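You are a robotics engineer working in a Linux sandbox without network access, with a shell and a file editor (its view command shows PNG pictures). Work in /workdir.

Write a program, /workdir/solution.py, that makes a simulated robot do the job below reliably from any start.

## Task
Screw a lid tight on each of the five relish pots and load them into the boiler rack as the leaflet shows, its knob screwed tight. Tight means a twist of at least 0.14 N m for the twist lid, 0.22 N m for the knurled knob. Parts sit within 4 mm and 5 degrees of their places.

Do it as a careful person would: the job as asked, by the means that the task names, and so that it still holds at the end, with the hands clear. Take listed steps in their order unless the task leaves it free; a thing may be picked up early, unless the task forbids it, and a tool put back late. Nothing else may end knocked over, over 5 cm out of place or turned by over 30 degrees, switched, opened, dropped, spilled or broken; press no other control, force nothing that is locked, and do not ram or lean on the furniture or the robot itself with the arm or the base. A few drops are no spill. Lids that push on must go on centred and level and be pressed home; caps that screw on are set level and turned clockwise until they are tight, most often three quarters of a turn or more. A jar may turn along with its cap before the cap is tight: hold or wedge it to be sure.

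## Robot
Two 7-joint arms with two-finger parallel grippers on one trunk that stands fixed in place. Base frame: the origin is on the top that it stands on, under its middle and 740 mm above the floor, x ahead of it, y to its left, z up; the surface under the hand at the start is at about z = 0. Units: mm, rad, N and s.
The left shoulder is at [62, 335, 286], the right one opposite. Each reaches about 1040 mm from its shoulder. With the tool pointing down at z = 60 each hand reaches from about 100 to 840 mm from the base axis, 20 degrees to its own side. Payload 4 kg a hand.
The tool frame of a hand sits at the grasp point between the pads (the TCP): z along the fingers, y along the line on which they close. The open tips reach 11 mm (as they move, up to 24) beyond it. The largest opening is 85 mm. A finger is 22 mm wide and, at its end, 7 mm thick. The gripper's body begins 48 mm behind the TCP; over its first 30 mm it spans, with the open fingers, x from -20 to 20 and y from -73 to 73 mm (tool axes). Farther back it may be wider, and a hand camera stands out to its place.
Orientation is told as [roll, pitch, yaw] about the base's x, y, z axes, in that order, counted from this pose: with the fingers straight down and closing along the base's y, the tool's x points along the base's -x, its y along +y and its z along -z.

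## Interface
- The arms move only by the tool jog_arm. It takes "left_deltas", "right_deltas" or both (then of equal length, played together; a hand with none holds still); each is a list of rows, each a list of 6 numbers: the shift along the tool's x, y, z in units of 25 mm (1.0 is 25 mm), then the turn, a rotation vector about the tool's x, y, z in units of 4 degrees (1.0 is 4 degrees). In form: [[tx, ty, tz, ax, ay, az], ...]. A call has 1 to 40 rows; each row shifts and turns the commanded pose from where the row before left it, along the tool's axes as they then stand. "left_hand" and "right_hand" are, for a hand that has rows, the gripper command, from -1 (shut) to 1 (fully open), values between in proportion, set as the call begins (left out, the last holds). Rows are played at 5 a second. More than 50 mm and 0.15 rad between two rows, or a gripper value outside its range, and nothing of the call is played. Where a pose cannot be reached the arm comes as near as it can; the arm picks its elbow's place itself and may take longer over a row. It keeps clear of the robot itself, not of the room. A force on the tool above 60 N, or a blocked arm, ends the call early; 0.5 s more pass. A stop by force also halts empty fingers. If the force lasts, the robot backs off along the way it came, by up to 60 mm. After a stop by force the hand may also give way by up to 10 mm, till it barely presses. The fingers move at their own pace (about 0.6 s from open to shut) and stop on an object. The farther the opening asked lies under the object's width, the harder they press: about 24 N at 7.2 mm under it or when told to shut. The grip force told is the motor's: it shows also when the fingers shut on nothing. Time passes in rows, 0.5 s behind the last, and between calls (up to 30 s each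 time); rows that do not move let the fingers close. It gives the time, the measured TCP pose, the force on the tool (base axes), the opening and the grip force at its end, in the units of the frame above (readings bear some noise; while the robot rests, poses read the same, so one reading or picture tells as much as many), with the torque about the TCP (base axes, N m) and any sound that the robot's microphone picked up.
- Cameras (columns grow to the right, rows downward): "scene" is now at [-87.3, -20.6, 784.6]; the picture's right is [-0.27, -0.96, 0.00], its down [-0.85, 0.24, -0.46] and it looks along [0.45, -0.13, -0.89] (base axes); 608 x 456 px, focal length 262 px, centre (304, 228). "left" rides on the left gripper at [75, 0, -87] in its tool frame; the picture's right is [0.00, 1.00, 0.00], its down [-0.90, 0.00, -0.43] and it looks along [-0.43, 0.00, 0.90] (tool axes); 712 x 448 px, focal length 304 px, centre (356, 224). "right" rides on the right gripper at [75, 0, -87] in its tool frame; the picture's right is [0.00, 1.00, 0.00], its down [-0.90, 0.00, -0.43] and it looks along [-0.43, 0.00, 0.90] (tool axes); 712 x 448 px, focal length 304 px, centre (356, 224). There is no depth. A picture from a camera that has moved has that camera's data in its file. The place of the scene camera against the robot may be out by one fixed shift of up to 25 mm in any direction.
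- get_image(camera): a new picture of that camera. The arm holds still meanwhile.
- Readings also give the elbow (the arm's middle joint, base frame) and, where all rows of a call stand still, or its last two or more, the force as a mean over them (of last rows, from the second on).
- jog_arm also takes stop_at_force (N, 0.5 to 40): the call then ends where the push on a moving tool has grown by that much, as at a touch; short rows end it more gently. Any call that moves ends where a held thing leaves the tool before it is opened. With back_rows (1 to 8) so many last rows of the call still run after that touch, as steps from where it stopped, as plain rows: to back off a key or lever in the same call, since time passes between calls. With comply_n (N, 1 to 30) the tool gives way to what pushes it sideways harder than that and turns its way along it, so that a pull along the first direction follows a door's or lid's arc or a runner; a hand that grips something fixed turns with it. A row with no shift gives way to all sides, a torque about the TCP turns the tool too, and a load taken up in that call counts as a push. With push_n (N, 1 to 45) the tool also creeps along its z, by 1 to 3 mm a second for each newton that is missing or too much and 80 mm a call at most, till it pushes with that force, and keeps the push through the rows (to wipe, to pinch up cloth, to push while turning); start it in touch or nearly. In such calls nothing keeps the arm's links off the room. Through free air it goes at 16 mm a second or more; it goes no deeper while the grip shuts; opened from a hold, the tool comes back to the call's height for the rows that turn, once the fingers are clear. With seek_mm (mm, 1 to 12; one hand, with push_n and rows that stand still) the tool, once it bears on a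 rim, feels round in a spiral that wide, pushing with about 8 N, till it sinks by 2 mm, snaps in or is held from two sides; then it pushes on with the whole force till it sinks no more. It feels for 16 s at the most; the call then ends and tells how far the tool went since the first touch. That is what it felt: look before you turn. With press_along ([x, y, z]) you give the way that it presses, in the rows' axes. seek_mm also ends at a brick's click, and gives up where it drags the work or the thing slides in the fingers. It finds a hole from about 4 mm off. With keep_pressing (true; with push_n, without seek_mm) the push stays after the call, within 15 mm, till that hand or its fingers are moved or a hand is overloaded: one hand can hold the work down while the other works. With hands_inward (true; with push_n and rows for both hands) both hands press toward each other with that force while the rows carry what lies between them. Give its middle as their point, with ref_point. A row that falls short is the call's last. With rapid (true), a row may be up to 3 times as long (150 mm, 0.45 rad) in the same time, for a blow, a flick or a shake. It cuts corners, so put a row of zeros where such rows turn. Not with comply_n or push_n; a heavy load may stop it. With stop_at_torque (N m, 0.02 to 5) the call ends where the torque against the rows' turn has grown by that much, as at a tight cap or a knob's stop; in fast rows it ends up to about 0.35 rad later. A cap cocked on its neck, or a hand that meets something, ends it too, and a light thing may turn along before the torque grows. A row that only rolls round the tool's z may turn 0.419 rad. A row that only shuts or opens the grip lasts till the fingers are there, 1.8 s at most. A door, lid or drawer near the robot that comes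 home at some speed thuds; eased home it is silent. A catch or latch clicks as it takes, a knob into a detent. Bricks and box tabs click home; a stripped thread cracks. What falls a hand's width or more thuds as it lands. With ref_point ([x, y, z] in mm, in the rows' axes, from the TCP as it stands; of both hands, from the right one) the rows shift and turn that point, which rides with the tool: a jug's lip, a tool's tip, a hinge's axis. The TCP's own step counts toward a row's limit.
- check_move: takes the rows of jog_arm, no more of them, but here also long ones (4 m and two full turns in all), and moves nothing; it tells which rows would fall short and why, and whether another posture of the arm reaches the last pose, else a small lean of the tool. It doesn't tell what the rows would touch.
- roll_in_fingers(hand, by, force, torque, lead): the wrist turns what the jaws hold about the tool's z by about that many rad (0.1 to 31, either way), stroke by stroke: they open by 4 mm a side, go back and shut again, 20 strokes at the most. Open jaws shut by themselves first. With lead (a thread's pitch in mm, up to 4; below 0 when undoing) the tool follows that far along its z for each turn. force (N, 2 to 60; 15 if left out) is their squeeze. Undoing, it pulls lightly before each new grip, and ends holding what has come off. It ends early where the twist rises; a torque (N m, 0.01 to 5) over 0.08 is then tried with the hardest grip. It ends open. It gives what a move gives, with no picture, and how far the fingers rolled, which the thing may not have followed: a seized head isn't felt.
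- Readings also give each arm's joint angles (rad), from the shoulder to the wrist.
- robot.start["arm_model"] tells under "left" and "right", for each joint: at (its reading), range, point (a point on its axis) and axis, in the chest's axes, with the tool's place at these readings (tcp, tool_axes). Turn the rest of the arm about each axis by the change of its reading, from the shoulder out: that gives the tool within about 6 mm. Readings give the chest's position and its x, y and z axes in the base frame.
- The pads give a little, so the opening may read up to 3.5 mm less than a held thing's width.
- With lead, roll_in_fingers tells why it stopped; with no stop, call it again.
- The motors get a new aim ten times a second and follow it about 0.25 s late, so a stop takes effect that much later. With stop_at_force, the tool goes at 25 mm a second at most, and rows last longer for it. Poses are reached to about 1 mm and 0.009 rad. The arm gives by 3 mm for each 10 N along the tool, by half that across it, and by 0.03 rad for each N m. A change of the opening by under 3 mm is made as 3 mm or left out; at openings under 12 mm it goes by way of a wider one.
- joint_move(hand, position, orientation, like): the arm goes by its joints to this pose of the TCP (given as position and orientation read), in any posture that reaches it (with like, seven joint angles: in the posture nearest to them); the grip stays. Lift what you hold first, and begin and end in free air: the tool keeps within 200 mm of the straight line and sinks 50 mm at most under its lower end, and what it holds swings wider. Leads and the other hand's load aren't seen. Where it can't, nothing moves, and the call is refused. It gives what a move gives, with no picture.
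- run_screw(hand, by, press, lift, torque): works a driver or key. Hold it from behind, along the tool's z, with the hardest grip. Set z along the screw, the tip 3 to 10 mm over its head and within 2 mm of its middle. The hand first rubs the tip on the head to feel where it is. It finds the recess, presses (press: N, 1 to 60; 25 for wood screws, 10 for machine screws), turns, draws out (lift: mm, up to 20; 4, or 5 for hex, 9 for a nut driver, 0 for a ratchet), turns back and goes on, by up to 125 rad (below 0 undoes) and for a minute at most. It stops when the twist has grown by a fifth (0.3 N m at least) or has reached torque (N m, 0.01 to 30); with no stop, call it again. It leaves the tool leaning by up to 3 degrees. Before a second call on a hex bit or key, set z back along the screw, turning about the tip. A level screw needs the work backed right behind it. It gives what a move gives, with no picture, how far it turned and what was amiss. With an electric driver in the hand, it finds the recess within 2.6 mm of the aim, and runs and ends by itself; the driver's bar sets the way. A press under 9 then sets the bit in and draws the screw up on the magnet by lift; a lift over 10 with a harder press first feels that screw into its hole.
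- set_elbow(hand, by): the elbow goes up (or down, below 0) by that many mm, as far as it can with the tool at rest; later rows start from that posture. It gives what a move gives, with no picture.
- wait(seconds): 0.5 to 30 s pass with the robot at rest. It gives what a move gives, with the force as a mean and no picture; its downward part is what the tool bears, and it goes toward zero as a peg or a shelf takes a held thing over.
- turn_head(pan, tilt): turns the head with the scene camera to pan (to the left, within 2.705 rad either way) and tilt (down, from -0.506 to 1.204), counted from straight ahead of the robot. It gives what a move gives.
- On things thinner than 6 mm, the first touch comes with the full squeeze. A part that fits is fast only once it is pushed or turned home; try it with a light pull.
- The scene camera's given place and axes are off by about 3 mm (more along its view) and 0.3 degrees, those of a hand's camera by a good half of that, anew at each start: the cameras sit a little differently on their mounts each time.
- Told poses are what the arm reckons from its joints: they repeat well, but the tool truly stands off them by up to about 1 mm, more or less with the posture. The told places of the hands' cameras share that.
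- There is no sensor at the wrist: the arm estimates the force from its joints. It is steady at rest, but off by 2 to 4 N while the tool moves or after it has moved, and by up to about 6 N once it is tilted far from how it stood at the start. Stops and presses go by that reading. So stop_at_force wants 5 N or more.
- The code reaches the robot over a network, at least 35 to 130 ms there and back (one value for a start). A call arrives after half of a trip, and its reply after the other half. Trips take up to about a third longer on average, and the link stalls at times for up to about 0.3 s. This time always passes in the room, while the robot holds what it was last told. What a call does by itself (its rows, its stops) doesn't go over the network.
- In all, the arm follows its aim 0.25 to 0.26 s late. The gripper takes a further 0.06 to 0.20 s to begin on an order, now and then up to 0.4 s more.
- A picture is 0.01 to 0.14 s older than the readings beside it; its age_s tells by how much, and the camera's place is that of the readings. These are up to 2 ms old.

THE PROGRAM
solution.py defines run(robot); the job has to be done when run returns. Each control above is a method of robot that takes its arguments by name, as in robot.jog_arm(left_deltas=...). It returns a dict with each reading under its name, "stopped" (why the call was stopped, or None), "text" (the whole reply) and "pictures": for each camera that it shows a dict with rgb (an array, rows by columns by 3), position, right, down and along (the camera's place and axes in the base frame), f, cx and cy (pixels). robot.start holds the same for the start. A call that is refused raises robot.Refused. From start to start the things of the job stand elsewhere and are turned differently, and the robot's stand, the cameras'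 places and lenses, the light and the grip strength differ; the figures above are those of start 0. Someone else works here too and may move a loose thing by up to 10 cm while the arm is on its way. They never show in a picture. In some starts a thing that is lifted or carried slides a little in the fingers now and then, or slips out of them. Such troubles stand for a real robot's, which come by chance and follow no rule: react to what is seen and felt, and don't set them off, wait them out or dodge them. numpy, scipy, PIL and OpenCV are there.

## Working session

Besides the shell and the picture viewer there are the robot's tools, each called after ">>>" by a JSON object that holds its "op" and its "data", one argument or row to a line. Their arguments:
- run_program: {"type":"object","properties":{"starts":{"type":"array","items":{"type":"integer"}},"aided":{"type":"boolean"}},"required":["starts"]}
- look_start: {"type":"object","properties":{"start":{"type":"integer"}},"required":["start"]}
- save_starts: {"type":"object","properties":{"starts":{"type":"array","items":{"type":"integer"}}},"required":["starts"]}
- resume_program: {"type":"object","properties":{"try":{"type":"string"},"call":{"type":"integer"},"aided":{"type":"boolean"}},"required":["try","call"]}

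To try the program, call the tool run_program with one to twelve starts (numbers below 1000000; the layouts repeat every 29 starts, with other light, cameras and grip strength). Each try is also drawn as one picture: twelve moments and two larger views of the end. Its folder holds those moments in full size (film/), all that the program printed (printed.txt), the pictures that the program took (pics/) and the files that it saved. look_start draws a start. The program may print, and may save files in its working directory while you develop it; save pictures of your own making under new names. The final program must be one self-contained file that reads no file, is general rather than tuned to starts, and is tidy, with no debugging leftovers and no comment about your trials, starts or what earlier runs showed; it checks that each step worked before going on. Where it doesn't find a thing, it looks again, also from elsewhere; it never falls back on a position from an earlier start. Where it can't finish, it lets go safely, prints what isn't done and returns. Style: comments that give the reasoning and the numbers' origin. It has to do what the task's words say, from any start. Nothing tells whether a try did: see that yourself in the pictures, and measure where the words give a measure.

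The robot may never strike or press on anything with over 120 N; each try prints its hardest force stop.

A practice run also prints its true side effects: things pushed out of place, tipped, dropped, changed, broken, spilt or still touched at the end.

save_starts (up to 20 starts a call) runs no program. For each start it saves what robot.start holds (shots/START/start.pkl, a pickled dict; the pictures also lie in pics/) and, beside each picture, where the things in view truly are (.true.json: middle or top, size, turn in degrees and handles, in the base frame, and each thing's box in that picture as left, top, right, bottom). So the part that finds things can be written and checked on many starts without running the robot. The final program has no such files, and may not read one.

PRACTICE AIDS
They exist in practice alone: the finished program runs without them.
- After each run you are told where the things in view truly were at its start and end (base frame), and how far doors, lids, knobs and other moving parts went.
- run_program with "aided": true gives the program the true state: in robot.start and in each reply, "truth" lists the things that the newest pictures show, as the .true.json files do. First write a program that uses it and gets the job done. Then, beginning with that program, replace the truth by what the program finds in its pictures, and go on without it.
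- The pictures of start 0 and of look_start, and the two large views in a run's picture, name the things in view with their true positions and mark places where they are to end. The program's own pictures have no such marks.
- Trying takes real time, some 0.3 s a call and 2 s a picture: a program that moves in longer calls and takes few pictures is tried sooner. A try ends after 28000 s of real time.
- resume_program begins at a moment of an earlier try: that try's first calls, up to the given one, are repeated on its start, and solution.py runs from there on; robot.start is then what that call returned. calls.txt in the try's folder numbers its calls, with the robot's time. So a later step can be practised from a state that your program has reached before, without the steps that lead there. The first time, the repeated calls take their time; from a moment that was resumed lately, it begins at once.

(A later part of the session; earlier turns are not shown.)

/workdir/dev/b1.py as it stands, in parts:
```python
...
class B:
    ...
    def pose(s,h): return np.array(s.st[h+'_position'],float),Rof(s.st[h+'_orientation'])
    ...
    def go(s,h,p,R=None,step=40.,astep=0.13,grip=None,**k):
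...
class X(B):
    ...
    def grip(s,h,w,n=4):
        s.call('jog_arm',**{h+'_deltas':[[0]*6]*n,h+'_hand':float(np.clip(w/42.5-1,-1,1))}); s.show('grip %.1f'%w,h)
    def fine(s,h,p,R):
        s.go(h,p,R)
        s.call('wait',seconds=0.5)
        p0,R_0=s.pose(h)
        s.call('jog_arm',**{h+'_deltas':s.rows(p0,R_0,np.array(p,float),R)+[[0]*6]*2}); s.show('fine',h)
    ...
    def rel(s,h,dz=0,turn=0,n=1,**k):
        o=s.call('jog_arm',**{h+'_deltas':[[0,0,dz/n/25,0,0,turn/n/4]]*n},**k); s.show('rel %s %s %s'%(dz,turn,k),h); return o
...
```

View /workdir/v/a.png

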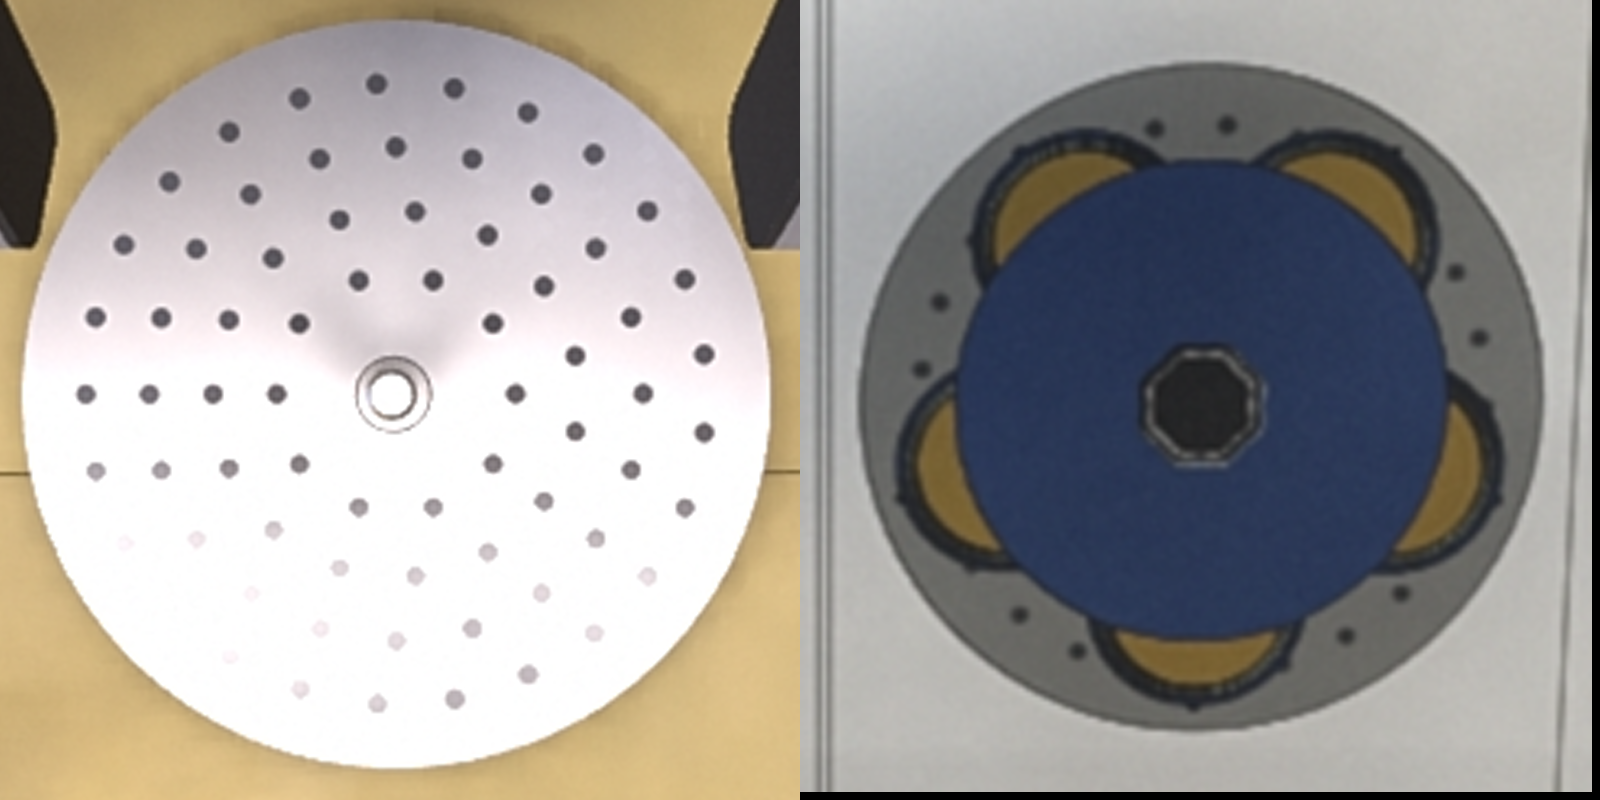

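>>> {"op": "run_program", "data": {
  "starts": [0,1,2,3,4,5,6,7,8,9,10,11],
  "aided": true
}}

```text
start 0: the program ran to its end; ended at 3 s after 1 calls; force stops 0; side effects: none; picture: runs/011_start0/film.png
truly, at the start (base frame, mm): boiler rack middle [322.0, -142.0, 52.0], turned 90.0 degrees; ring divider middle [282.0, -618.0, 26.0], turned -124.0 degrees; relish pot middle [56.0, 117.0, 34.0], turned 158.0 degrees; relish pot middle [192.0, 95.0, 34.0], turned -95.0 degrees; relish pot middle [216.0, 6.0, 34.0], turned -175.0 degrees; relish pot middle [364.0, 52.0, 34.0], turned 19.0 degrees; relish pot middle [399.0, 172.0, 34.0], turned 111.0 degrees; clamp disc middle [244.0, 269.0, 9.0], turned 6.0 degrees; twist lid middle [165.0, -186.0, 6.0], turned 83.0 degrees; twist lid middle [374.0, -323.0, 6.0], turned -80.0 degrees; twist lid middle [84.0, -219.0, 6.0], turned 166.0 degrees; twist lid middle [248.0, -360.0, 6.0], turned 116.0 degrees; knurled knob middle [376.0, -448.0, 17.0], turned 135.0 degrees; leaflet middle [559.0, -183.0, 133.0], turned -96.0 degrees
truly, at the end (base frame, mm): boiler rack middle [322.0, -142.0, 52.0], turned 90.0 degrees; ring divider middle [282.0, -618.0, 26.0], turned -124.0 degrees; relish pot middle [56.0, 117.0, 34.0], turned 158.0 degrees; relish pot middle [192.0, 95.0, 34.0], turned -95.0 degrees; relish pot middle [216.0, 6.0, 34.0], turned -175.0 degrees; relish pot middle [364.0, 52.0, 34.0], turned 19.0 degrees; relish pot middle [399.0, 172.0, 34.0], turned 111.0 degrees; clamp disc middle [244.0, 269.0, 9.0], turned 6.0 degrees; twist lid middle [165.0, -186.0, 6.0], turned 83.0 degrees; twist lid middle [374.0, -323.0, 6.0], turned -80.0 degrees; twist lid middle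 [84.0, -219.0, 6.0], turned 166.0 degrees; twist lid middle [248.0, -360.0, 6.0], turned 116.0 degrees; knurled knob middle [376.0, -448.0, 17.0], turned 135.0 degrees; leaflet middle [559.0, -183.0, 133.0], turned -96.0 degrees
GRIP 19.0 18.9

start 1: the program ran to its end; ended at 3 s after 1 calls; force stops 0; side effects: none; picture: runs/011_start1/film.png
truly, at the start (base frame, mm): boiler rack middle [360.0, 132.0, 52.0], turned 83.0 degrees; ring divider middle [324.0, -335.0, 26.0], turned -90.0 degrees; relish pot middle [340.0, 318.0, 34.0], turned 168.0 degrees; relish pot middle [443.0, 281.0, 34.0], turned -91.0 degrees; relish pot middle [223.0, 601.0, 34.0], turned -98.0 degrees; relish pot middle [445.0, 402.0, 34.0], turned 46.0 degrees; relish pot middle [149.0, 206.0, 34.0], turned 81.0 degrees; clamp disc middle [430.0, 548.0, 9.0], turned -165.0 degrees; twist lid middle [257.0, -192.0, 6.0], turned -165.0 degrees; twist lid middle [124.0, -204.0, 6.0], turned 109.0 degrees; twist lid middle [151.0, -89.0, 6.0], turned 141.0 degrees; twist lid middle [260.0, -80.0, 6.0], turned -126.0 degrees; twist lid middle [413.0, -71.0, 6.0], turned -90.0 degrees; knurled knob middle [160.0, 112.0, 17.0], turned -71.0 degrees; leaflet middle [633.0, 117.0, 133.0], turned -105.0 degrees
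truly, at the end (base frame, mm): boiler rack middle [360.0, 132.0, 52.0], turned 83.0 degrees; ring divider middle [324.0, -335.0, 26.0], turned -90.0 degrees; relish pot middle [340.0, 318.0, 34.0], turned 168.0 degrees; relish pot middle [443.0, 281.0, 34.0], turned -91.0 degrees; relish pot middle [223.0, 601.0, 34.0], turned -98.0 degrees; relish pot middle [445.0, 402.0, 34.0], turned 46.0 degrees; relish pot middle [149.0, 206.0, 34.0], turned 81.0 degrees; clamp disc middle [430.0, 548.0, 9.0], turned -165.0 degrees; twist lid middle [257.0, -192.0, 6.0], turned -165.0 degrees; twist lid middle [124.0, -204.0, 6.0], turned 109.0 degrees; twist lid middle [151.0, -89.0, 6.0], turned 141.0 degrees; twist lid middle [260.0, -80.0, 6.0], turned -126.0 degrees; twist lid middle [413.0, -71.0, 6.0], turned -90.0 degrees; knurled knob middle [160.0, 112.0, 17.0], turned -71.0 degrees; leaflet middle [633.0, 117.0, 133.0], turned -105.0 degrees
GRIP 27.4 29.6

start 2: the program ran to its end; ended at 3 s after 1 calls; force stops 0; side effects: none; picture: runs/011_start2/film.png
truly, at the start (base frame, mm): boiler rack middle [530.0, 50.0, 52.0], turned 180.0 degrees; ring divider middle [144.0, 145.0, 26.0], turned 90.0 degrees; relish pot middle [763.0, 295.0, 34.0], turned 140.0 degrees; relish pot middle [644.0, 207.0, 34.0], turned 14.0 degrees; relish pot middle [957.0, 224.0, 34.0], turned 8.0 degrees; relish pot middle [729.0, -119.0, 34.0], turned -17.0 degrees; relish pot middle [787.0, 56.0, 34.0], turned -83.0 degrees; clamp disc middle [964.0, -162.0, 9.0], turned 158.0 degrees; twist lid middle [505.0, 249.0, 6.0], turned -118.0 degrees; twist lid middle [457.0, -92.0, 6.0], turned 75.0 degrees; twist lid middle [591.0, -111.0, 6.0],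 turned -69.0 degrees; twist lid middle [272.0, 166.0, 6.0], turned 100.0 degrees; twist lid middle [192.0, -134.0, 6.0], turned -101.0 degrees; knurled knob middle [292.0, 42.0, 17.0], turned -90.0 degrees; leaflet middle [460.0, -266.0, 133.0], turned 179.0 degrees
truly, at the end (base frame, mm): boiler rack middle [530.0, 50.0, 52.0], turned 180.0 degrees; ring divider middle [144.0, 145.0, 26.0], turned 90.0 degrees; relish pot middle [763.0, 295.0, 34.0], turned 140.0 degrees; relish pot middle [644.0, 207.0, 34.0], turned 14.0 degrees; relish pot middle [957.0, 224.0, 34.0], turned 8.0 degrees; relish pot middle [729.0, -119.0, 34.0], turned -17.0 degrees; relish pot middle [787.0, 56.0, 34.0], turned -83.0 degrees; clamp disc middle [964.0, -162.0, 9.0], turned 158.0 degrees; twist lid middle [505.0, 249.0, 6.0], turned -118.0 degrees; twist lid middle [457.0, -92.0, 6.0], turned 75.0 degrees; twist lid middle [591.0, -111.0, 6.0], turned -69.0 degrees; twist lid middle [272.0, 166.0, 6.0], turned 100.0 degrees; twist lid middle [192.0, -134.0, 6.0], turned -101.0 degrees; knurled knob middle [292.0, 42.0, 17.0], turned -90.0 degrees; leaflet middle [460.0, -266.0, 133.0], turned 179.0 degrees
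GRIP 29.5 26.3

start 3: the program ran to its end; ended at 3 s after 1 calls; force stops 0; side effects: none; picture: runs/011_start3/film.png
truly, at the start (base frame, mm): boiler rack middle [470.0, -50.0, 52.0], turned 0.0 degrees; ring divider middle [868.0, -165.0, 26.0], turned -119.0 degrees; relish pot middle [418.0, -291.0, 34.0], turned -52.0 degrees; relish pot middle [534.0, -199.0, 34.0], turned 166.0 degrees; relish pot middle [207.0, -224.0, 34.0], turned -8.0 degrees; relish pot middle [307.0, -134.0, 34.0], turned 93.0 degrees; relish pot middle [291.0, 21.0, 34.0], turned 10.0 degrees; clamp disc middle [131.0, 108.0, 9.0], turned 2.0 degrees; twist lid middle [628.0, -273.0, 6.0], turned 20.0 degrees; twist lid middle [611.0, -101.0, 6.0], turned -85.0 degrees; twist lid middle [629.0, 11.0, 6.0], turned 57.0 degrees; twist lid middle [744.0, 2.0, 6.0], turned -12.0 degrees; twist lid middle [787.0, 93.0, 6.0], turned -176.0 degrees; knurled knob middle [494.0, 102.0, 17.0], turned -170.0 degrees; leaflet middle [447.0, 266.0, 133.0], turned -1.0 degrees
truly, at the end (base frame, mm): boiler rack middle [470.0, -50.0, 52.0], turned 0.0 degrees; ring divider middle [868.0, -165.0, 26.0], turned -119.0 degrees; relish pot middle [418.0, -291.0, 34.0], turned -52.0 degrees; relish pot middle [534.0, -199.0, 34.0], turned 166.0 degrees; relish pot middle [207.0, -224.0, 34.0], turned -8.0 degrees; relish pot middle [307.0, -134.0, 34.0], turned 93.0 degrees; relish pot middle [291.0, 21.0, 34.0], turned 10.0 degrees; clamp disc middle [131.0, 108.0, 9.0], turned 2.0 degrees; twist lid middle [628.0, -273.0, 6.0], turned 20.0 degrees; twist lid middle [611.0, -101.0, 6.0], turned -85.0 degrees; twist lid middle [629.0, 11.0, 6.0], turned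 57.0 degrees; twist lid middle [744.0, 2.0, 6.0], turned -12.0 degrees; twist lid middle [787.0, 93.0, 6.0], turned -176.0 degrees; knurled knob middle [494.0, 102.0, 17.0], turned -170.0 degrees; leaflet middle [447.0, 266.0, 133.0], turned -1.0 degrees
GRIP 32.1 34.4

start 4: the program ran to its end; ended at 3 s after 1 calls; force stops 0; side effects: none; picture: runs/011_start4/film.png
truly, at the start (base frame, mm): boiler rack middle [493.0, -44.0, 52.0], turned -3.0 degrees; ring divider middle [885.0, -68.0, 26.0], turned 76.0 degrees; relish pot middle [331.0, -76.0, 34.0], turned -62.0 degrees; relish pot middle [195.0, -91.0, 34.0], turned -99.0 degrees; relish pot middle [341.0, 30.0, 34.0], turned 52.0 degrees; relish pot middle [335.0, -196.0, 34.0], turned 125.0 degrees; relish pot middle [97.0, -92.0, 34.0], turned 146.0 degrees; clamp disc middle [44.0, 136.0, 9.0], turned 85.0 degrees; twist lid middle [547.0, -288.0, 6.0], turned -51.0 degrees; twist lid middle [615.0, -192.0, 6.0], turned 113.0 degrees; twist lid middle [657.0, -88.0, 6.0], turned -161.0 degrees; twist lid middle [684.0, -280.0, 6.0], turned 103.0 degrees; twist lid middle [701.0, -4.0, 6.0], turned -178.0 degrees; knurled knob middle [682.0, 133.0, 17.0], turned 22.0 degrees; leaflet middle [413.0, 255.0, 133.0], turned 15.0 degrees
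truly, at the end (base frame, mm): boiler rack middle [493.0, -44.0, 52.0], turned -3.0 degrees; ring divider middle [885.0, -68.0, 26.0], turned 76.0 degrees; relish pot middle [331.0, -76.0, 34.0], turned -62.0 degrees; relish pot middle [195.0, -91.0, 34.0], turned -99.0 degrees; relish pot middle [341.0, 30.0, 34.0], turned 52.0 degrees; relish pot middle [335.0, -196.0, 34.0], turned 125.0 degrees; relish pot middle [97.0, -92.0, 34.0], turned 146.0 degrees; clamp disc middle [44.0, 136.0, 9.0], turned 85.0 degrees; twist lid middle [547.0, -288.0, 6.0], turned -51.0 degrees; twist lid middle [615.0, -192.0, 6.0], turned 113.0 degrees; twist lid middle [657.0, -88.0, 6.0], turned -161.0 degrees; twist lid middle [684.0, -280.0, 6.0], turned 103.0 degrees; twist lid middle [701.0, -4.0, 6.0], turned -178.0 degrees; knurled knob middle [682.0, 133.0, 17.0], turned 22.0 degrees; leaflet middle [413.0, 255.0, 133.0], turned 15.0 degrees
GRIP 21.7 21.2

start 5: the program ran to its end; ended at 3 s after 1 calls; force stops 0; side effects: none; picture: runs/011_start5/film.png
truly, at the start (base frame, mm): boiler rack middle [262.0, -22.0, 52.0], turned -89.0 degrees; ring divider middle [139.0, -496.0, 26.0], turned -107.0 degrees; relish pot middle [14.0, 104.0, 34.0], turned -132.0 degrees; relish pot middle [159.0, 209.0, 34.0], turned -73.0 degrees; relish pot middle [245.0, 246.0, 34.0], turned -16.0 degrees; relish pot middle [104.0, 84.0, 34.0], turned -67.0 degrees; relish pot middle [271.0, 121.0, 34.0], turned 89.0 degrees; clamp disc middle [401.0, 356.0, 9.0], turned 27.0 degrees; twist lid middle [85.0, -148.0, 6.0], turned -74.0 degrees; twist lid middle [82.0, -57.0, 6.0], turned -175.0 degrees; twist lid middle [402.0, -64.0, 6.0], turned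 -82.0 degrees; twist lid middle [271.0, -183.0, 6.0], turned 127.0 degrees; twist lid middle [366.0, -209.0, 6.0], turned 168.0 degrees; knurled knob middle [308.0, -285.0, 17.0], turned 75.0 degrees; leaflet middle [559.0, -47.0, 133.0], turned -87.0 degrees
truly, at the end (base frame, mm): boiler rack middle [262.0, -22.0, 52.0], turned -89.0 degrees; ring divider middle [139.0, -496.0, 26.0], turned -107.0 degrees; relish pot middle [14.0, 104.0, 34.0], turned -132.0 degrees; relish pot middle [159.0, 209.0, 34.0], turned -73.0 degrees; relish pot middle [245.0, 246.0, 34.0], turned -16.0 degrees; relish pot middle [104.0, 84.0, 34.0], turned -67.0 degrees; relish pot middle [271.0, 121.0, 34.0], turned 89.0 degrees; clamp disc middle [401.0, 356.0, 9.0], turned 27.0 degrees; twist lid middle [85.0, -148.0, 6.0], turned -74.0 degrees; twist lid middle [82.0, -57.0, 6.0], turned -175.0 degrees; twist lid middle [402.0, -64.0, 6.0], turned -82.0 degrees; twist lid middle [271.0, -183.0, 6.0], turned 127.0 degrees; twist lid middle [366.0, -209.0, 6.0], turned 168.0 degrees; knurled knob middle [308.0, -285.0, 17.0], turned 75.0 degrees; leaflet middle [559.0, -47.0, 133.0], turned -87.0 degrees
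GRIP 17.6 17.7

start 6: the program ran to its end; ended at 3 s after 1 calls; force stops 0; side effects: none; picture: runs/011_start6/film.png
truly, at the start (base frame, mm): boiler rack middle [529.0, 246.0, 52.0], turned 2.0 degrees; ring divider middle [123.0, 184.0, 26.0], turned 178.0 degrees; relish pot middle [597.0, 70.0, 34.0], turned 75.0 degrees; relish pot middle [695.0, 274.0, 34.0], turned -6.0 degrees; relish pot middle [806.0, 313.0, 34.0], turned -173.0 degrees; relish pot middle [693.0, 125.0, 34.0], turned 158.0 degrees; relish pot middle [965.0, 306.0, 34.0], turned -68.0 degrees; clamp disc middle [947.0, 72.0, 9.0], turned 155.0 degrees; twist lid middle [332.0, 370.0, 6.0], turned -164.0 degrees; twist lid middle [359.0, 16.0, 6.0], turned 68.0 degrees; twist lid middle [350.0, 165.0, 6.0], turned -171.0 degrees; twist lid middle [452.0, 392.0, 6.0], turned -171.0 degrees; twist lid middle [478.0, 35.0, 6.0], turned 56.0 degrees; knurled knob middle [268.0, 122.0, 17.0], turned -163.0 degrees; leaflet middle [626.0, -161.0, 133.0], turned 176.0 degrees
truly, at the end (base frame, mm): boiler rack middle [529.0, 246.0, 52.0], turned 2.0 degrees; ring divider middle [123.0, 184.0, 26.0], turned 178.0 degrees; relish pot middle [597.0, 70.0, 34.0], turned 75.0 degrees; relish pot middle [695.0, 274.0, 34.0], turned -6.0 degrees; relish pot middle [806.0, 313.0, 34.0], turned -173.0 degrees; relish pot middle [693.0, 125.0, 34.0], turned 158.0 degrees; relish pot middle [965.0, 306.0, 34.0], turned -68.0 degrees; clamp disc middle [947.0, 72.0, 9.0], turned 155.0 degrees; twist lid middle [332.0, 370.0, 6.0], turned -164.0 degrees; twist lid middle [359.0, 16.0, 6.0], turned 68.0 degrees; twist lid middle [350.0, 165.0, 6.0], turned -171.0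 degrees; twist lid middle [452.0, 392.0, 6.0], turned -171.0 degrees; twist lid middle [478.0, 35.0, 6.0], turned 56.0 degrees; knurled knob middle [268.0, 122.0, 17.0], turned -163.0 degrees; leaflet middle [626.0, -161.0, 133.0], turned 176.0 degrees
GRIP 26.3 26.2

start 7: the program ran to its end; ended at 3 s after 1 calls; force stops 0; side effects: none; picture: runs/011_start7/film.png
truly, at the start (base frame, mm): boiler rack middle [337.0, -141.0, 52.0], turned -84.0 degrees; ring divider middle [416.0, -551.0, 26.0], turned -165.0 degrees; relish pot middle [323.0, 163.0, 34.0], turned 148.0 degrees; relish pot middle [367.0, 43.0, 34.0], turned -8.0 degrees; relish pot middle [91.0, 231.0, 34.0], turned -114.0 degrees; relish pot middle [141.0, 23.0, 34.0], turned 9.0 degrees; relish pot middle [191.0, 137.0, 34.0], turned 142.0 degrees; clamp disc middle [358.0, 302.0, 9.0], turned 0.0 degrees; twist lid middle [258.0, -461.0, 6.0], turned -102.0 degrees; twist lid middle [191.0, -328.0, 6.0], turned -124.0 degrees; twist lid middle [273.0, -323.0, 6.0], turned -87.0 degrees; twist lid middle [101.0, -128.0, 6.0], turned 161.0 degrees; twist lid middle [358.0, -332.0, 6.0], turned 161.0 degrees; knurled knob middle [493.0, -375.0, 17.0], turned 7.0 degrees; leaflet middle [605.0, -99.0, 133.0], turned -82.0 degrees
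truly, at the end (base frame, mm): boiler rack middle [337.0, -141.0, 52.0], turned -84.0 degrees; ring divider middle [416.0, -551.0, 26.0], turned -165.0 degrees; relish pot middle [323.0, 163.0, 34.0], turned 148.0 degrees; relish pot middle [367.0, 43.0, 34.0], turned -8.0 degrees; relish pot middle [91.0, 231.0, 34.0], turned -114.0 degrees; relish pot middle [141.0, 23.0, 34.0], turned 9.0 degrees; relish pot middle [191.0, 137.0, 34.0], turned 142.0 degrees; clamp disc middle [358.0, 302.0, 9.0], turned 0.0 degrees; twist lid middle [258.0, -461.0, 6.0], turned -102.0 degrees; twist lid middle [191.0, -328.0, 6.0], turned -124.0 degrees; twist lid middle [273.0, -323.0, 6.0], turned -87.0 degrees; twist lid middle [101.0, -128.0, 6.0], turned 161.0 degrees; twist lid middle [358.0, -332.0, 6.0], turned 161.0 degrees; knurled knob middle [493.0, -375.0, 17.0], turned 7.0 degrees; leaflet middle [605.0, -99.0, 133.0], turned -82.0 degrees
GRIP 30.8 29.2

start 8: the program ran to its end; ended at 3 s after 1 calls; force stops 0; side effects: none; picture: runs/011_start8/film.png
truly, at the start (base frame, mm): boiler rack middle [204.0, 7.0, 52.0], turned -2.0 degrees; ring divider middle [440.0, -408.0, 26.0], turned 120.0 degrees; relish pot middle [396.0, 246.0, 34.0], turned -94.0 degrees; relish pot middle [297.0, 236.0, 34.0], turned -32.0 degrees; relish pot middle [279.0, 335.0, 34.0], turned 173.0 degrees; relish pot middle [416.0, 121.0, 34.0], turned -123.0 degrees; relish pot middle [140.0, 208.0, 34.0], turned -31.0 degrees; clamp disc middle [443.0, 407.0, 9.0], turned -114.0 degrees; twist lid middle [406.0, -2.0, 6.0], turned 143.0 degrees; twist lid middle [152.0, -298.0, 6.0], turned -95.0 degrees; twist lid middle [243.0, -430.0, 6.0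], turned -175.0 degrees; twist lid middle [313.0, -204.0, 6.0], turned 8.0 degrees; twist lid middle [124.0, -174.0, 6.0], turned -148.0 degrees; knurled knob middle [247.0, -266.0, 17.0], turned 4.0 degrees; leaflet middle [633.0, 16.0, 133.0], turned -92.0 degrees
truly, at the end (base frame, mm): boiler rack middle [204.0, 7.0, 52.0], turned -2.0 degrees; ring divider middle [440.0, -408.0, 26.0], turned 120.0 degrees; relish pot middle [396.0, 246.0, 34.0], turned -94.0 degrees; relish pot middle [297.0, 236.0, 34.0], turned -32.0 degrees; relish pot middle [279.0, 335.0, 34.0], turned 173.0 degrees; relish pot middle [416.0, 121.0, 34.0], turned -123.0 degrees; relish pot middle [140.0, 208.0, 34.0], turned -31.0 degrees; clamp disc middle [443.0, 407.0, 9.0], turned -114.0 degrees; twist lid middle [406.0, -2.0, 6.0], turned 143.0 degrees; twist lid middle [152.0, -298.0, 6.0], turned -95.0 degrees; twist lid middle [243.0, -430.0, 6.0], turned -175.0 degrees; twist lid middle [313.0, -204.0, 6.0], turned 8.0 degrees; twist lid middle [124.0, -174.0, 6.0], turned -148.0 degrees; knurled knob middle [247.0, -266.0, 17.0], turned 4.0 degrees; leaflet middle [633.0, 16.0, 133.0], turned -92.0 degrees
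GRIP 33.8 31.8

start 9: the program ran to its end; ended at 3 s after 1 calls; force stops 0; side effects: none; picture: runs/011_start9/film.png
truly, at the start (base frame, mm): boiler rack middle [336.0, 80.0, 52.0], turned 92.0 degrees; ring divider middle [-114.0, 168.0, 26.0], turned 24.0 degrees; relish pot middle [636.0, 242.0, 34.0], turned -68.0 degrees; relish pot middle [687.0, 109.0, 34.0], turned 26.0 degrees; relish pot middle [529.0, 170.0, 34.0], turned -31.0 degrees; relish pot middle [587.0, -9.0, 34.0], turned 3.0 degrees; relish pot middle [406.0, -81.0, 34.0], turned -121.0 degrees; clamp disc middle [802.0, -43.0, 9.0], turned -72.0 degrees; twist lid middle [273.0, 236.0, 6.0], turned 155.0 degrees; twist lid middle [112.0, -182.0, 6.0], turned -16.0 degrees; twist lid middle [141.0, 242.0, 6.0], turned -74.0 degrees; twist lid middle [155.0, 159.0, 6.0], turned 111.0 degrees; twist lid middle [307.0, -81.0, 6.0], turned -85.0 degrees; knurled knob middle [204.0, -74.0, 17.0], turned 106.0 degrees; leaflet middle [431.0, -254.0, 133.0], turned -180.0 degrees
truly, at the end (base frame, mm): boiler rack middle [336.0, 80.0, 52.0], turned 92.0 degrees; ring divider middle [-114.0, 168.0, 26.0], turned 24.0 degrees; relish pot middle [636.0, 242.0, 34.0], turned -68.0 degrees; relish pot middle [687.0, 109.0, 34.0], turned 26.0 degrees; relish pot middle [529.0, 170.0, 34.0], turned -31.0 degrees; relish pot middle [587.0, -9.0, 34.0], turned 3.0 degrees; relish pot middle [406.0, -81.0, 34.0], turned -121.0 degrees; clamp disc middle [802.0, -43.0, 9.0], turned -72.0 degrees; twist lid middle [273.0, 236.0, 6.0], turned 155.0 degrees; twist lid middle [112.0, -182.0, 6.0], turned -16.0 degrees; twist lid middle [141.0, 242.0, 6.0], turned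 -74.0 degrees; twist lid middle [155.0, 159.0, 6.0], turned 111.0 degrees; twist lid middle [307.0, -81.0, 6.0], turned -85.0 degrees; knurled knob middle [204.0, -74.0, 17.0], turned 106.0 degrees; leaflet middle [431.0, -254.0, 133.0], turned -180.0 degrees
GRIP 27.2 27.8

start 10: the program ran to its end; ended at 3 s after 1 calls; force stops 0; side effects: none; picture: runs/011_start10/film.png
truly, at the start (base frame, mm): boiler rack middle [499.0, -189.0, 52.0], turned 17.0 degrees; ring divider middle [956.0, -89.0, 26.0], turned -92.0 degrees; relish pot middle [485.0, 0.0, 34.0], turned 103.0 degrees; relish pot middle [77.0, -70.0, 34.0], turned 8.0 degrees; relish pot middle [387.0, -15.0, 34.0], turned 9.0 degrees; relish pot middle [177.0, -295.0, 34.0], turned -90.0 degrees; relish pot middle [272.0, -212.0, 34.0], turned 42.0 degrees; clamp disc middle [221.0, 65.0, 9.0], turned 40.0 degrees; twist lid middle [685.0, -267.0, 6.0], turned 142.0 degrees; twist lid middle [785.0, -223.0, 6.0], turned -48.0 degrees; twist lid middle [585.0, 16.0, 6.0], turned -11.0 degrees; twist lid middle [678.0, -144.0, 6.0], turned 90.0 degrees; twist lid middle [752.0, -106.0, 6.0], turned 102.0 degrees; knurled knob middle [751.0, 23.0, 17.0], turned -25.0 degrees; leaflet middle [580.0, 211.0, 133.0], turned -5.0 degrees
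truly, at the end (base frame, mm): boiler rack middle [499.0, -189.0, 52.0], turned 17.0 degrees; ring divider middle [956.0, -89.0, 26.0], turned -92.0 degrees; relish pot middle [485.0, 0.0, 34.0], turned 103.0 degrees; relish pot middle [77.0, -70.0, 34.0], turned 8.0 degrees; relish pot middle [387.0, -15.0, 34.0], turned 9.0 degrees; relish pot middle [177.0, -295.0, 34.0], turned -90.0 degrees; relish pot middle [272.0, -212.0, 34.0], turned 42.0 degrees; clamp disc middle [221.0, 65.0, 9.0], turned 40.0 degrees; twist lid middle [685.0, -267.0, 6.0], turned 142.0 degrees; twist lid middle [785.0, -223.0, 6.0], turned -48.0 degrees; twist lid middle [585.0, 16.0, 6.0], turned -11.0 degrees; twist lid middle [678.0, -144.0, 6.0], turned 90.0 degrees; twist lid middle [752.0, -106.0, 6.0], turned 102.0 degrees; knurled knob middle [751.0, 23.0, 17.0], turned -25.0 degrees; leaflet middle [580.0, 211.0, 133.0], turned -5.0 degrees
GRIP 25.8 26.0

start 11: the program ran to its end; ended at 3 s after 1 calls; force stops 0; side effects: none; picture: runs/011_start11/film.png
truly, at the start (base frame, mm): boiler rack middle [265.0, -98.0, 52.0], turned -89.0 degrees; ring divider middle [144.0, -538.0, 26.0], turned 64.0 degrees; relish pot middle [207.0, 81.0, 34.0], turned 86.0 degrees; relish pot middle [181.0, 306.0, 34.0], turned -68.0 degrees; relish pot middle [464.0, -90.0, 34.0], turned 82.0 degrees; relish pot middle [253.0, 162.0, 34.0], turned 7.0 degrees; relish pot middle [339.0, 83.0, 34.0], turned -56.0 degrees; clamp disc middle [309.0, 303.0, 9.0], turned -94.0 degrees; twist lid middle [221.0, -280.0, 6.0], turned 90.0 degrees; twist lid middle [320.0, -265.0, 6.0], turned 50.0 degrees; twist lid middle [426.0, -279.0, 6.0], turned -130.0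 degrees; twist lid middle [377.0, -410.0, 6.0], turned 58.0 degrees; twist lid middle [41.0, -190.0, 6.0], turned -15.0 degrees; knurled knob middle [336.0, -519.0, 17.0], turned 78.0 degrees; leaflet middle [627.0, -200.0, 133.0], turned -87.0 degrees
truly, at the end (base frame, mm): boiler rack middle [265.0, -98.0, 52.0], turned -89.0 degrees; ring divider middle [144.0, -538.0, 26.0], turned 64.0 degrees; relish pot middle [207.0, 81.0, 34.0], turned 86.0 degrees; relish pot middle [181.0, 306.0, 34.0], turned -68.0 degrees; relish pot middle [464.0, -90.0, 34.0], turned 82.0 degrees; relish pot middle [253.0, 162.0, 34.0], turned 7.0 degrees; relish pot middle [339.0, 83.0, 34.0], turned -56.0 degrees; clamp disc middle [309.0, 303.0, 9.0], turned -94.0 degrees; twist lid middle [221.0, -280.0, 6.0], turned 90.0 degrees; twist lid middle [320.0, -265.0, 6.0], turned 50.0 degrees; twist lid middle [426.0, -279.0, 6.0], turned -130.0 degrees; twist lid middle [377.0, -410.0, 6.0], turned 58.0 degrees; twist lid middle [41.0, -190.0, 6.0], turned -15.0 degrees; knurled knob middle [336.0, -519.0, 17.0], turned 78.0 degrees; leaflet middle [627.0, -200.0, 133.0], turned -87.0 degrees
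GRIP 14.6 14.6
```

```bash
cd /workdir && cat dev/b1.py > solution.py; cat >> solution.py <<'E'
def run(robot):
    b=X(robot); h='right'
    pot=np.array([219.,-20])
    def near(c=pot,rad=20):
        T={t['name']:t for t in b.st['truth'] if np.hypot(*(np.array(t['centre'][:2])-c))<rad}
        l,p=T['twist lid'],T['relish pot']
        print('      lid',l['centre'],l['yaw'],l['tilt'],'pot',p['centre'],p['yaw'],'rel',(l['yaw']-p['yaw']+180)%360-180)
    robot.get_image(camera='right')
    b.grip(h,60); near()
    b.go(h,[219.5,-19.2,112])
    for N,w in ((20,36),(30,36),(40,36),(30,30)):
        print('PUSH',N,w)
        b.grip(h,w)
        b.rel(h,turn=-30,n=3)
        b.fine(h,[219.3,-19.2,101],b.pose(h)[1])
        b.rel(h,dz=8,n=6,stop_at_force=6)
        b.rel(h,n=6,push_n=N)
        for k in range(2):
            b.rel(h,turn=15,n=5,push_n=N); near()
        b.rel(h,dz=-16,n=3)
    robot.get_image(camera=h)
E
```

```text
(no output)
```

>>> {"op": "resume_program", "data": {
  "try": "runs/009_start27",
  "call": 114,
  "aided": true
}}

```text
start 27: the program ran to its end; ended at 234 s after 44 calls; force stops 0; side effects: none; picture: runs/012_start27/film.png
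truly, at the start (base frame, mm): boiler rack middle [275.0, -17.0, 52.0], turned -97.0 degrees; ring divider middle [444.0, -432.0, 26.0], turned 129.0 degrees; relish pot middle [382.0, 208.0, 34.0], turned -89.0 degrees; relish pot middle [263.0, 148.0, 34.0], turned -80.0 degrees; relish pot middle [160.0, 308.0, 34.0], turned 108.0 degrees; relish pot middle [294.0, 292.0, 34.0], turned 100.0 degrees; relish pot middle [495.0, 245.0, 34.0], turned -122.0 degrees; clamp disc middle [464.0, 392.0, 9.0], turned 25.0 degrees; twist lid middle [225.0, -339.0, 6.0], turned 179.0 degrees; twist lid middle [149.0, -273.0, 6.0], turned -85.0 degrees; twist lid middle [263.0, -180.0, 6.0], turned -108.0 degrees; twist lid middle [400.0, -199.0, 6.0], turned -76.0 degrees; twist lid middle [96.0, -73.0, 6.0], turned -108.0 degrees; knurled knob middle [431.0, -108.0, 17.0], turned 166.0 degrees; leaflet middle [638.0, -30.0, 133.0], turned -94.0 degrees
truly, at the end (base frame, mm): boiler rack middle [275.0, -16.0, 52.0], turned -98.0 degrees; ring divider middle [273.0, -11.0, 30.0], turned -160.0 degrees; relish pot middle [256.0, 37.0, 38.0], turned -137.0 degrees; relish pot middle [219.0, -18.0, 38.0], turned -144.0 degrees; relish pot middle [160.0, 308.0, 34.0], turned 108.0 degrees; relish pot middle [294.0, 292.0, 34.0], turned 100.0 degrees; relish pot middle [495.0, 245.0, 34.0], turned -122.0 degrees; clamp disc middle [464.0, 392.0, 9.0], turned 25.0 degrees; twist lid middle [225.0, -339.0, 6.0], turned 179.0 degrees; twist lid middle [149.0, -273.0, 6.0], turned -85.0 degrees; twist lid middle [219.0, -18.0, 69.0], turned 129.0 degrees; twist lid middle [400.0, -199.0, 6.0], turned -76.0 degrees; twist lid middle [96.0, -73.0, 6.0], turned -108.0 degrees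; leaflet middle [638.0, -30.0, 133.0], turned -94.0 degrees
8 0 {'stop_at_force': 6} 204.6 [219.4, -19.3, 97.1] [0.0, 0.002, 2.344] F [-0.2, -1.5, -0.4] T [0.29, 0.1, 0.25] w 36.3 0.0 stopped in row 6 (right hand): the force on the tool changed by as much as was asked; the  []
   rel 0 0 {'push_n': 40} 206.9 [220.2, -17.9, 95.8] [-0.002, 0.0, 2.346] F [-1.5, -6.1, 36.0] T [-0.14, 0.33, 0.17] w 36.1 7.6  []
   rel 0 15 {'push_n': 40} 209.1 [220.8, -17.5, 94.9] [-0.007, -0.002, 2.093] F [0.6, -5.8, 35.4] T [-0.33, 0.27, 0.28] w 38.1 10.0  []
      lid [219.0, -17.0, 68.0] 127.0 0 pot [219.0, -18.0, 38.0] -146.0 rel -87.0
   rel 0 15 {'push_n': 40} 211.5 [223.2, -14.2, 86.4] [-0.016, -0.01, 1.826] F [2.9, 0.3, 22.9] T [0.24, -0.18, 0.25] w 42.0 13.9  []
      lid [219.0, -17.0, 68.0] 127.0 0 pot [219.0, -17.0, 38.0] -146.0 rel -87.0
   rel -16 0 {} 213.9 [219.8, -18.2, 95.5] [-0.009, -0.005, 1.827] F [-1.4, -2.7, 8.6] T [0.22, -0.17, 0.16] w 36.3 4.6 stopped in row 3 (right hand): the held thing left the tool; the commanded pose is now the []
PUSH 30 30
   grip 30.0 220.2 [220.2, -18.1, 96.7] [-0.009, -0.007, 1.829] F [-0.2, -2.0, 7.1] T [0.14, 0.13, 0.11] w 30.4 0.2  []
   rel 0 -30 {} 221.9 [219.8, -16.1, 97.0] [-0.014, 0.0, 2.351] F [-0.2, 1.3, 9.7] T [0.07, 0.2, 0.19] w 29.9 0.9  []
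go right [219.3 -19.2 101. ] err [-0.1 -2.2 -3.2] [-0.23  0.17 -0.12] None t 222.7 F [-0.3, -0.3, -0.4] T [0.23, 0.08, 0.19] w 29.7 0.1
   fine 225.1 [219.4, -19.3, 101.3] [-0.01, 0.003, 2.353] F [-0.6, -1.4, 1.5] T [0.27, 0.02, 0.18] w 29.9 0.0  []
   rel 8 0 {'stop_at_force': 6} 227.1 [219.7, -18.7, 97.5] [-0.008, 0.003, 2.353] F [0.6, -0.8, 1.7] T [0.15, 0.2, 0.26] w 29.9 0.2 stopped in row 6 (right hand): the force on the tool changed by as much as was asked; the  []
   rel 0 0 {'push_n': 30} 228.9 [220.3, -18.2, 97.0] [-0.009, 0.0, 2.353] F [-1.2, -5.0, 29.5] T [-0.12, 0.29, 0.27] w 30.8 4.5  []
   rel 0 15 {'push_n': 30} 231.1 [220.9, -18.0, 97.1] [-0.014, -0.005, 2.089] F [-0.7, -4.1, 28.0] T [-0.18, -0.03, 0.28] w 27.9 4.0  []
      lid [219.0, -18.0, 68.0] 131.0 0 pot [219.0, -18.0, 38.0] -142.0 rel -87.0
   rel 0 15 {'push_n': 30} 232.8 [221.3, -16.2, 96.9] [-0.014, -0.012, 1.836] F [0.3, -3.1, 28.2] T [0.16, 0.18, 0.38] w 28.4 3.5  []
      lid [219.0, -17.0, 68.0] 130.0 0 pot [219.0, -18.0, 38.0] -143.0 rel -87.0
   rel -16 0 {} 234.0 [219.0, -18.7, 101.9] [-0.011, -0.009, 1.824] F [-1.0, -0.7, -0.4] T [0.13, -0.1, 0.2] w 30.4 0.1 stopped in row 3 (right hand): the held thing left the tool; the commanded pose is now the []
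```

```bash
cd /workdir; D=$(ls -d runs/* | tail -1); echo $D; cat $D/printed.txt | grep -v -E "^go|grip|fine|rel 0 -30" | sed -e 's/\[\]$//' | cut -c1-150 | head -24
```

```text
runs/012_start27
      lid [219.0, -19.0, 69.0] 138.0 0 pot [219.0, -19.0, 38.0] -140.0 rel -82.0
PUSH 20 36
   rel 8 0 {'stop_at_force': 6} 175.5 [218.9, -19.4, 97.1] [0.001, 0.0, 2.333] F [0.9, -0.9, 3.3] T [0.26, 0.24, 0.27] w 35.6 0.1 stopped in row 6 (ri
   rel 0 0 {'push_n': 20} 177.3 [219.2, -19.1, 96.5] [0.001, -0.002, 2.333] F [-1.0, -4.0, 19.6] T [0.09, 0.2, 0.29] w 36.7 3.3  
   rel 0 15 {'push_n': 20} 179.0 [219.9, -17.7, 96.5] [0.005, 0.0, 2.086] F [-0.2, -3.6, 19.3] T [-0.04, -0.1, 0.29] w 36.7 3.2  
      lid [219.0, -19.0, 69.0] 132.0 0 pot [219.0, -19.0, 38.0] -141.0 rel -87.0
   rel 0 15 {'push_n': 20} 180.6 [220.1, -17.8, 96.4] [-0.002, -0.005, 1.825] F [-1.1, -1.7, 20.4] T [-0.22, -0.14, 0.29] w 36.7 3.4  
      lid [219.0, -19.0, 69.0] 131.0 0 pot [219.0, -19.0, 38.0] -142.0 rel -87.0
   rel -16 0 {} 181.9 [218.7, -19.1, 103.9] [0.002, 0.002, 1.812] F [0.6, -2.3, -0.9] T [0.51, 0.17, 0.18] w 35.6 0.1  
PUSH 30 36
   rel 8 0 {'stop_at_force': 6} 189.8 [219.7, -18.9, 97.1] [0.003, 0.003, 2.338] F [1.1, -1.5, 0.6] T [0.32, 0.12, 0.22] w 35.6 0.1 stopped in row 6 (
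   rel 0 0 {'push_n': 30} 192.1 [220.8, -17.7, 96.3] [0.002, -0.005, 2.34] F [-1.6, -4.9, 30.2] T [-0.1, 0.12, 0.18] w 34.3 7.2  
   rel 0 15 {'push_n': 30} 193.8 [221.5, -17.0, 96.1] [0.004, -0.002, 2.089] F [0.5, -5.7, 31.0] T [0.05, 0.24, 0.53] w 34.3 5.6  
      lid [219.0, -18.0, 68.0] 130.0 0 pot [219.0, -18.0, 38.0] -143.0 rel -87.0
   rel 0 15 {'push_n': 30} 195.4 [221.0, -16.6, 95.9] [-0.002, -0.004, 1.827] F [-0.4, -3.3, 28.4] T [0.24, -0.11, 0.34] w 34.8 5.8  
      lid [219.0, -18.0, 69.0] 129.0 0 pot [219.0, -18.0, 38.0] -144.0 rel -87.0
   rel -16 0 {} 196.8 [219.8, -17.8, 96.9] [-0.003, 0.0, 1.822] F [0.5, -0.1, 1.5] T [0.13, 0.15, 0.05] w 36.3 0.0 stopped in row 3 (right hand): the 
PUSH 40 36
   rel 8 0 {'stop_at_force': 6} 204.6 [219.4, -19.3, 97.1] [0.0, 0.002, 2.344] F [-0.2, -1.5, -0.4] T [0.29, 0.1, 0.25] w 36.3 0.0 stopped in row 6 (r
   rel 0 0 {'push_n': 40} 206.9 [220.2, -17.9, 95.8] [-0.002, 0.0, 2.346] F [-1.5, -6.1, 36.0] T [-0.14, 0.33, 0.17] w 36.1 7.6  
   rel 0 15 {'push_n': 40} 209.1 [220.8, -17.5, 94.9] [-0.007, -0.002, 2.093] F [0.6, -5.8, 35.4] T [-0.33, 0.27, 0.28] w 38.1 10.0  
      lid [219.0, -17.0, 68.0] 127.0 0 pot [219.0, -18.0, 38.0] -146.0 rel -87.0
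   rel 0 15 {'push_n': 40} 211.5 [223.2, -14.2, 86.4] [-0.016, -0.01, 1.826] F [2.9, 0.3, 22.9] T [0.24, -0.18, 0.25] w 42.0 13.9  
      lid [219.0, -17.0, 68.0] 127.0 0 pot [219.0, -17.0, 38.0] -146.0 rel -87.0
```

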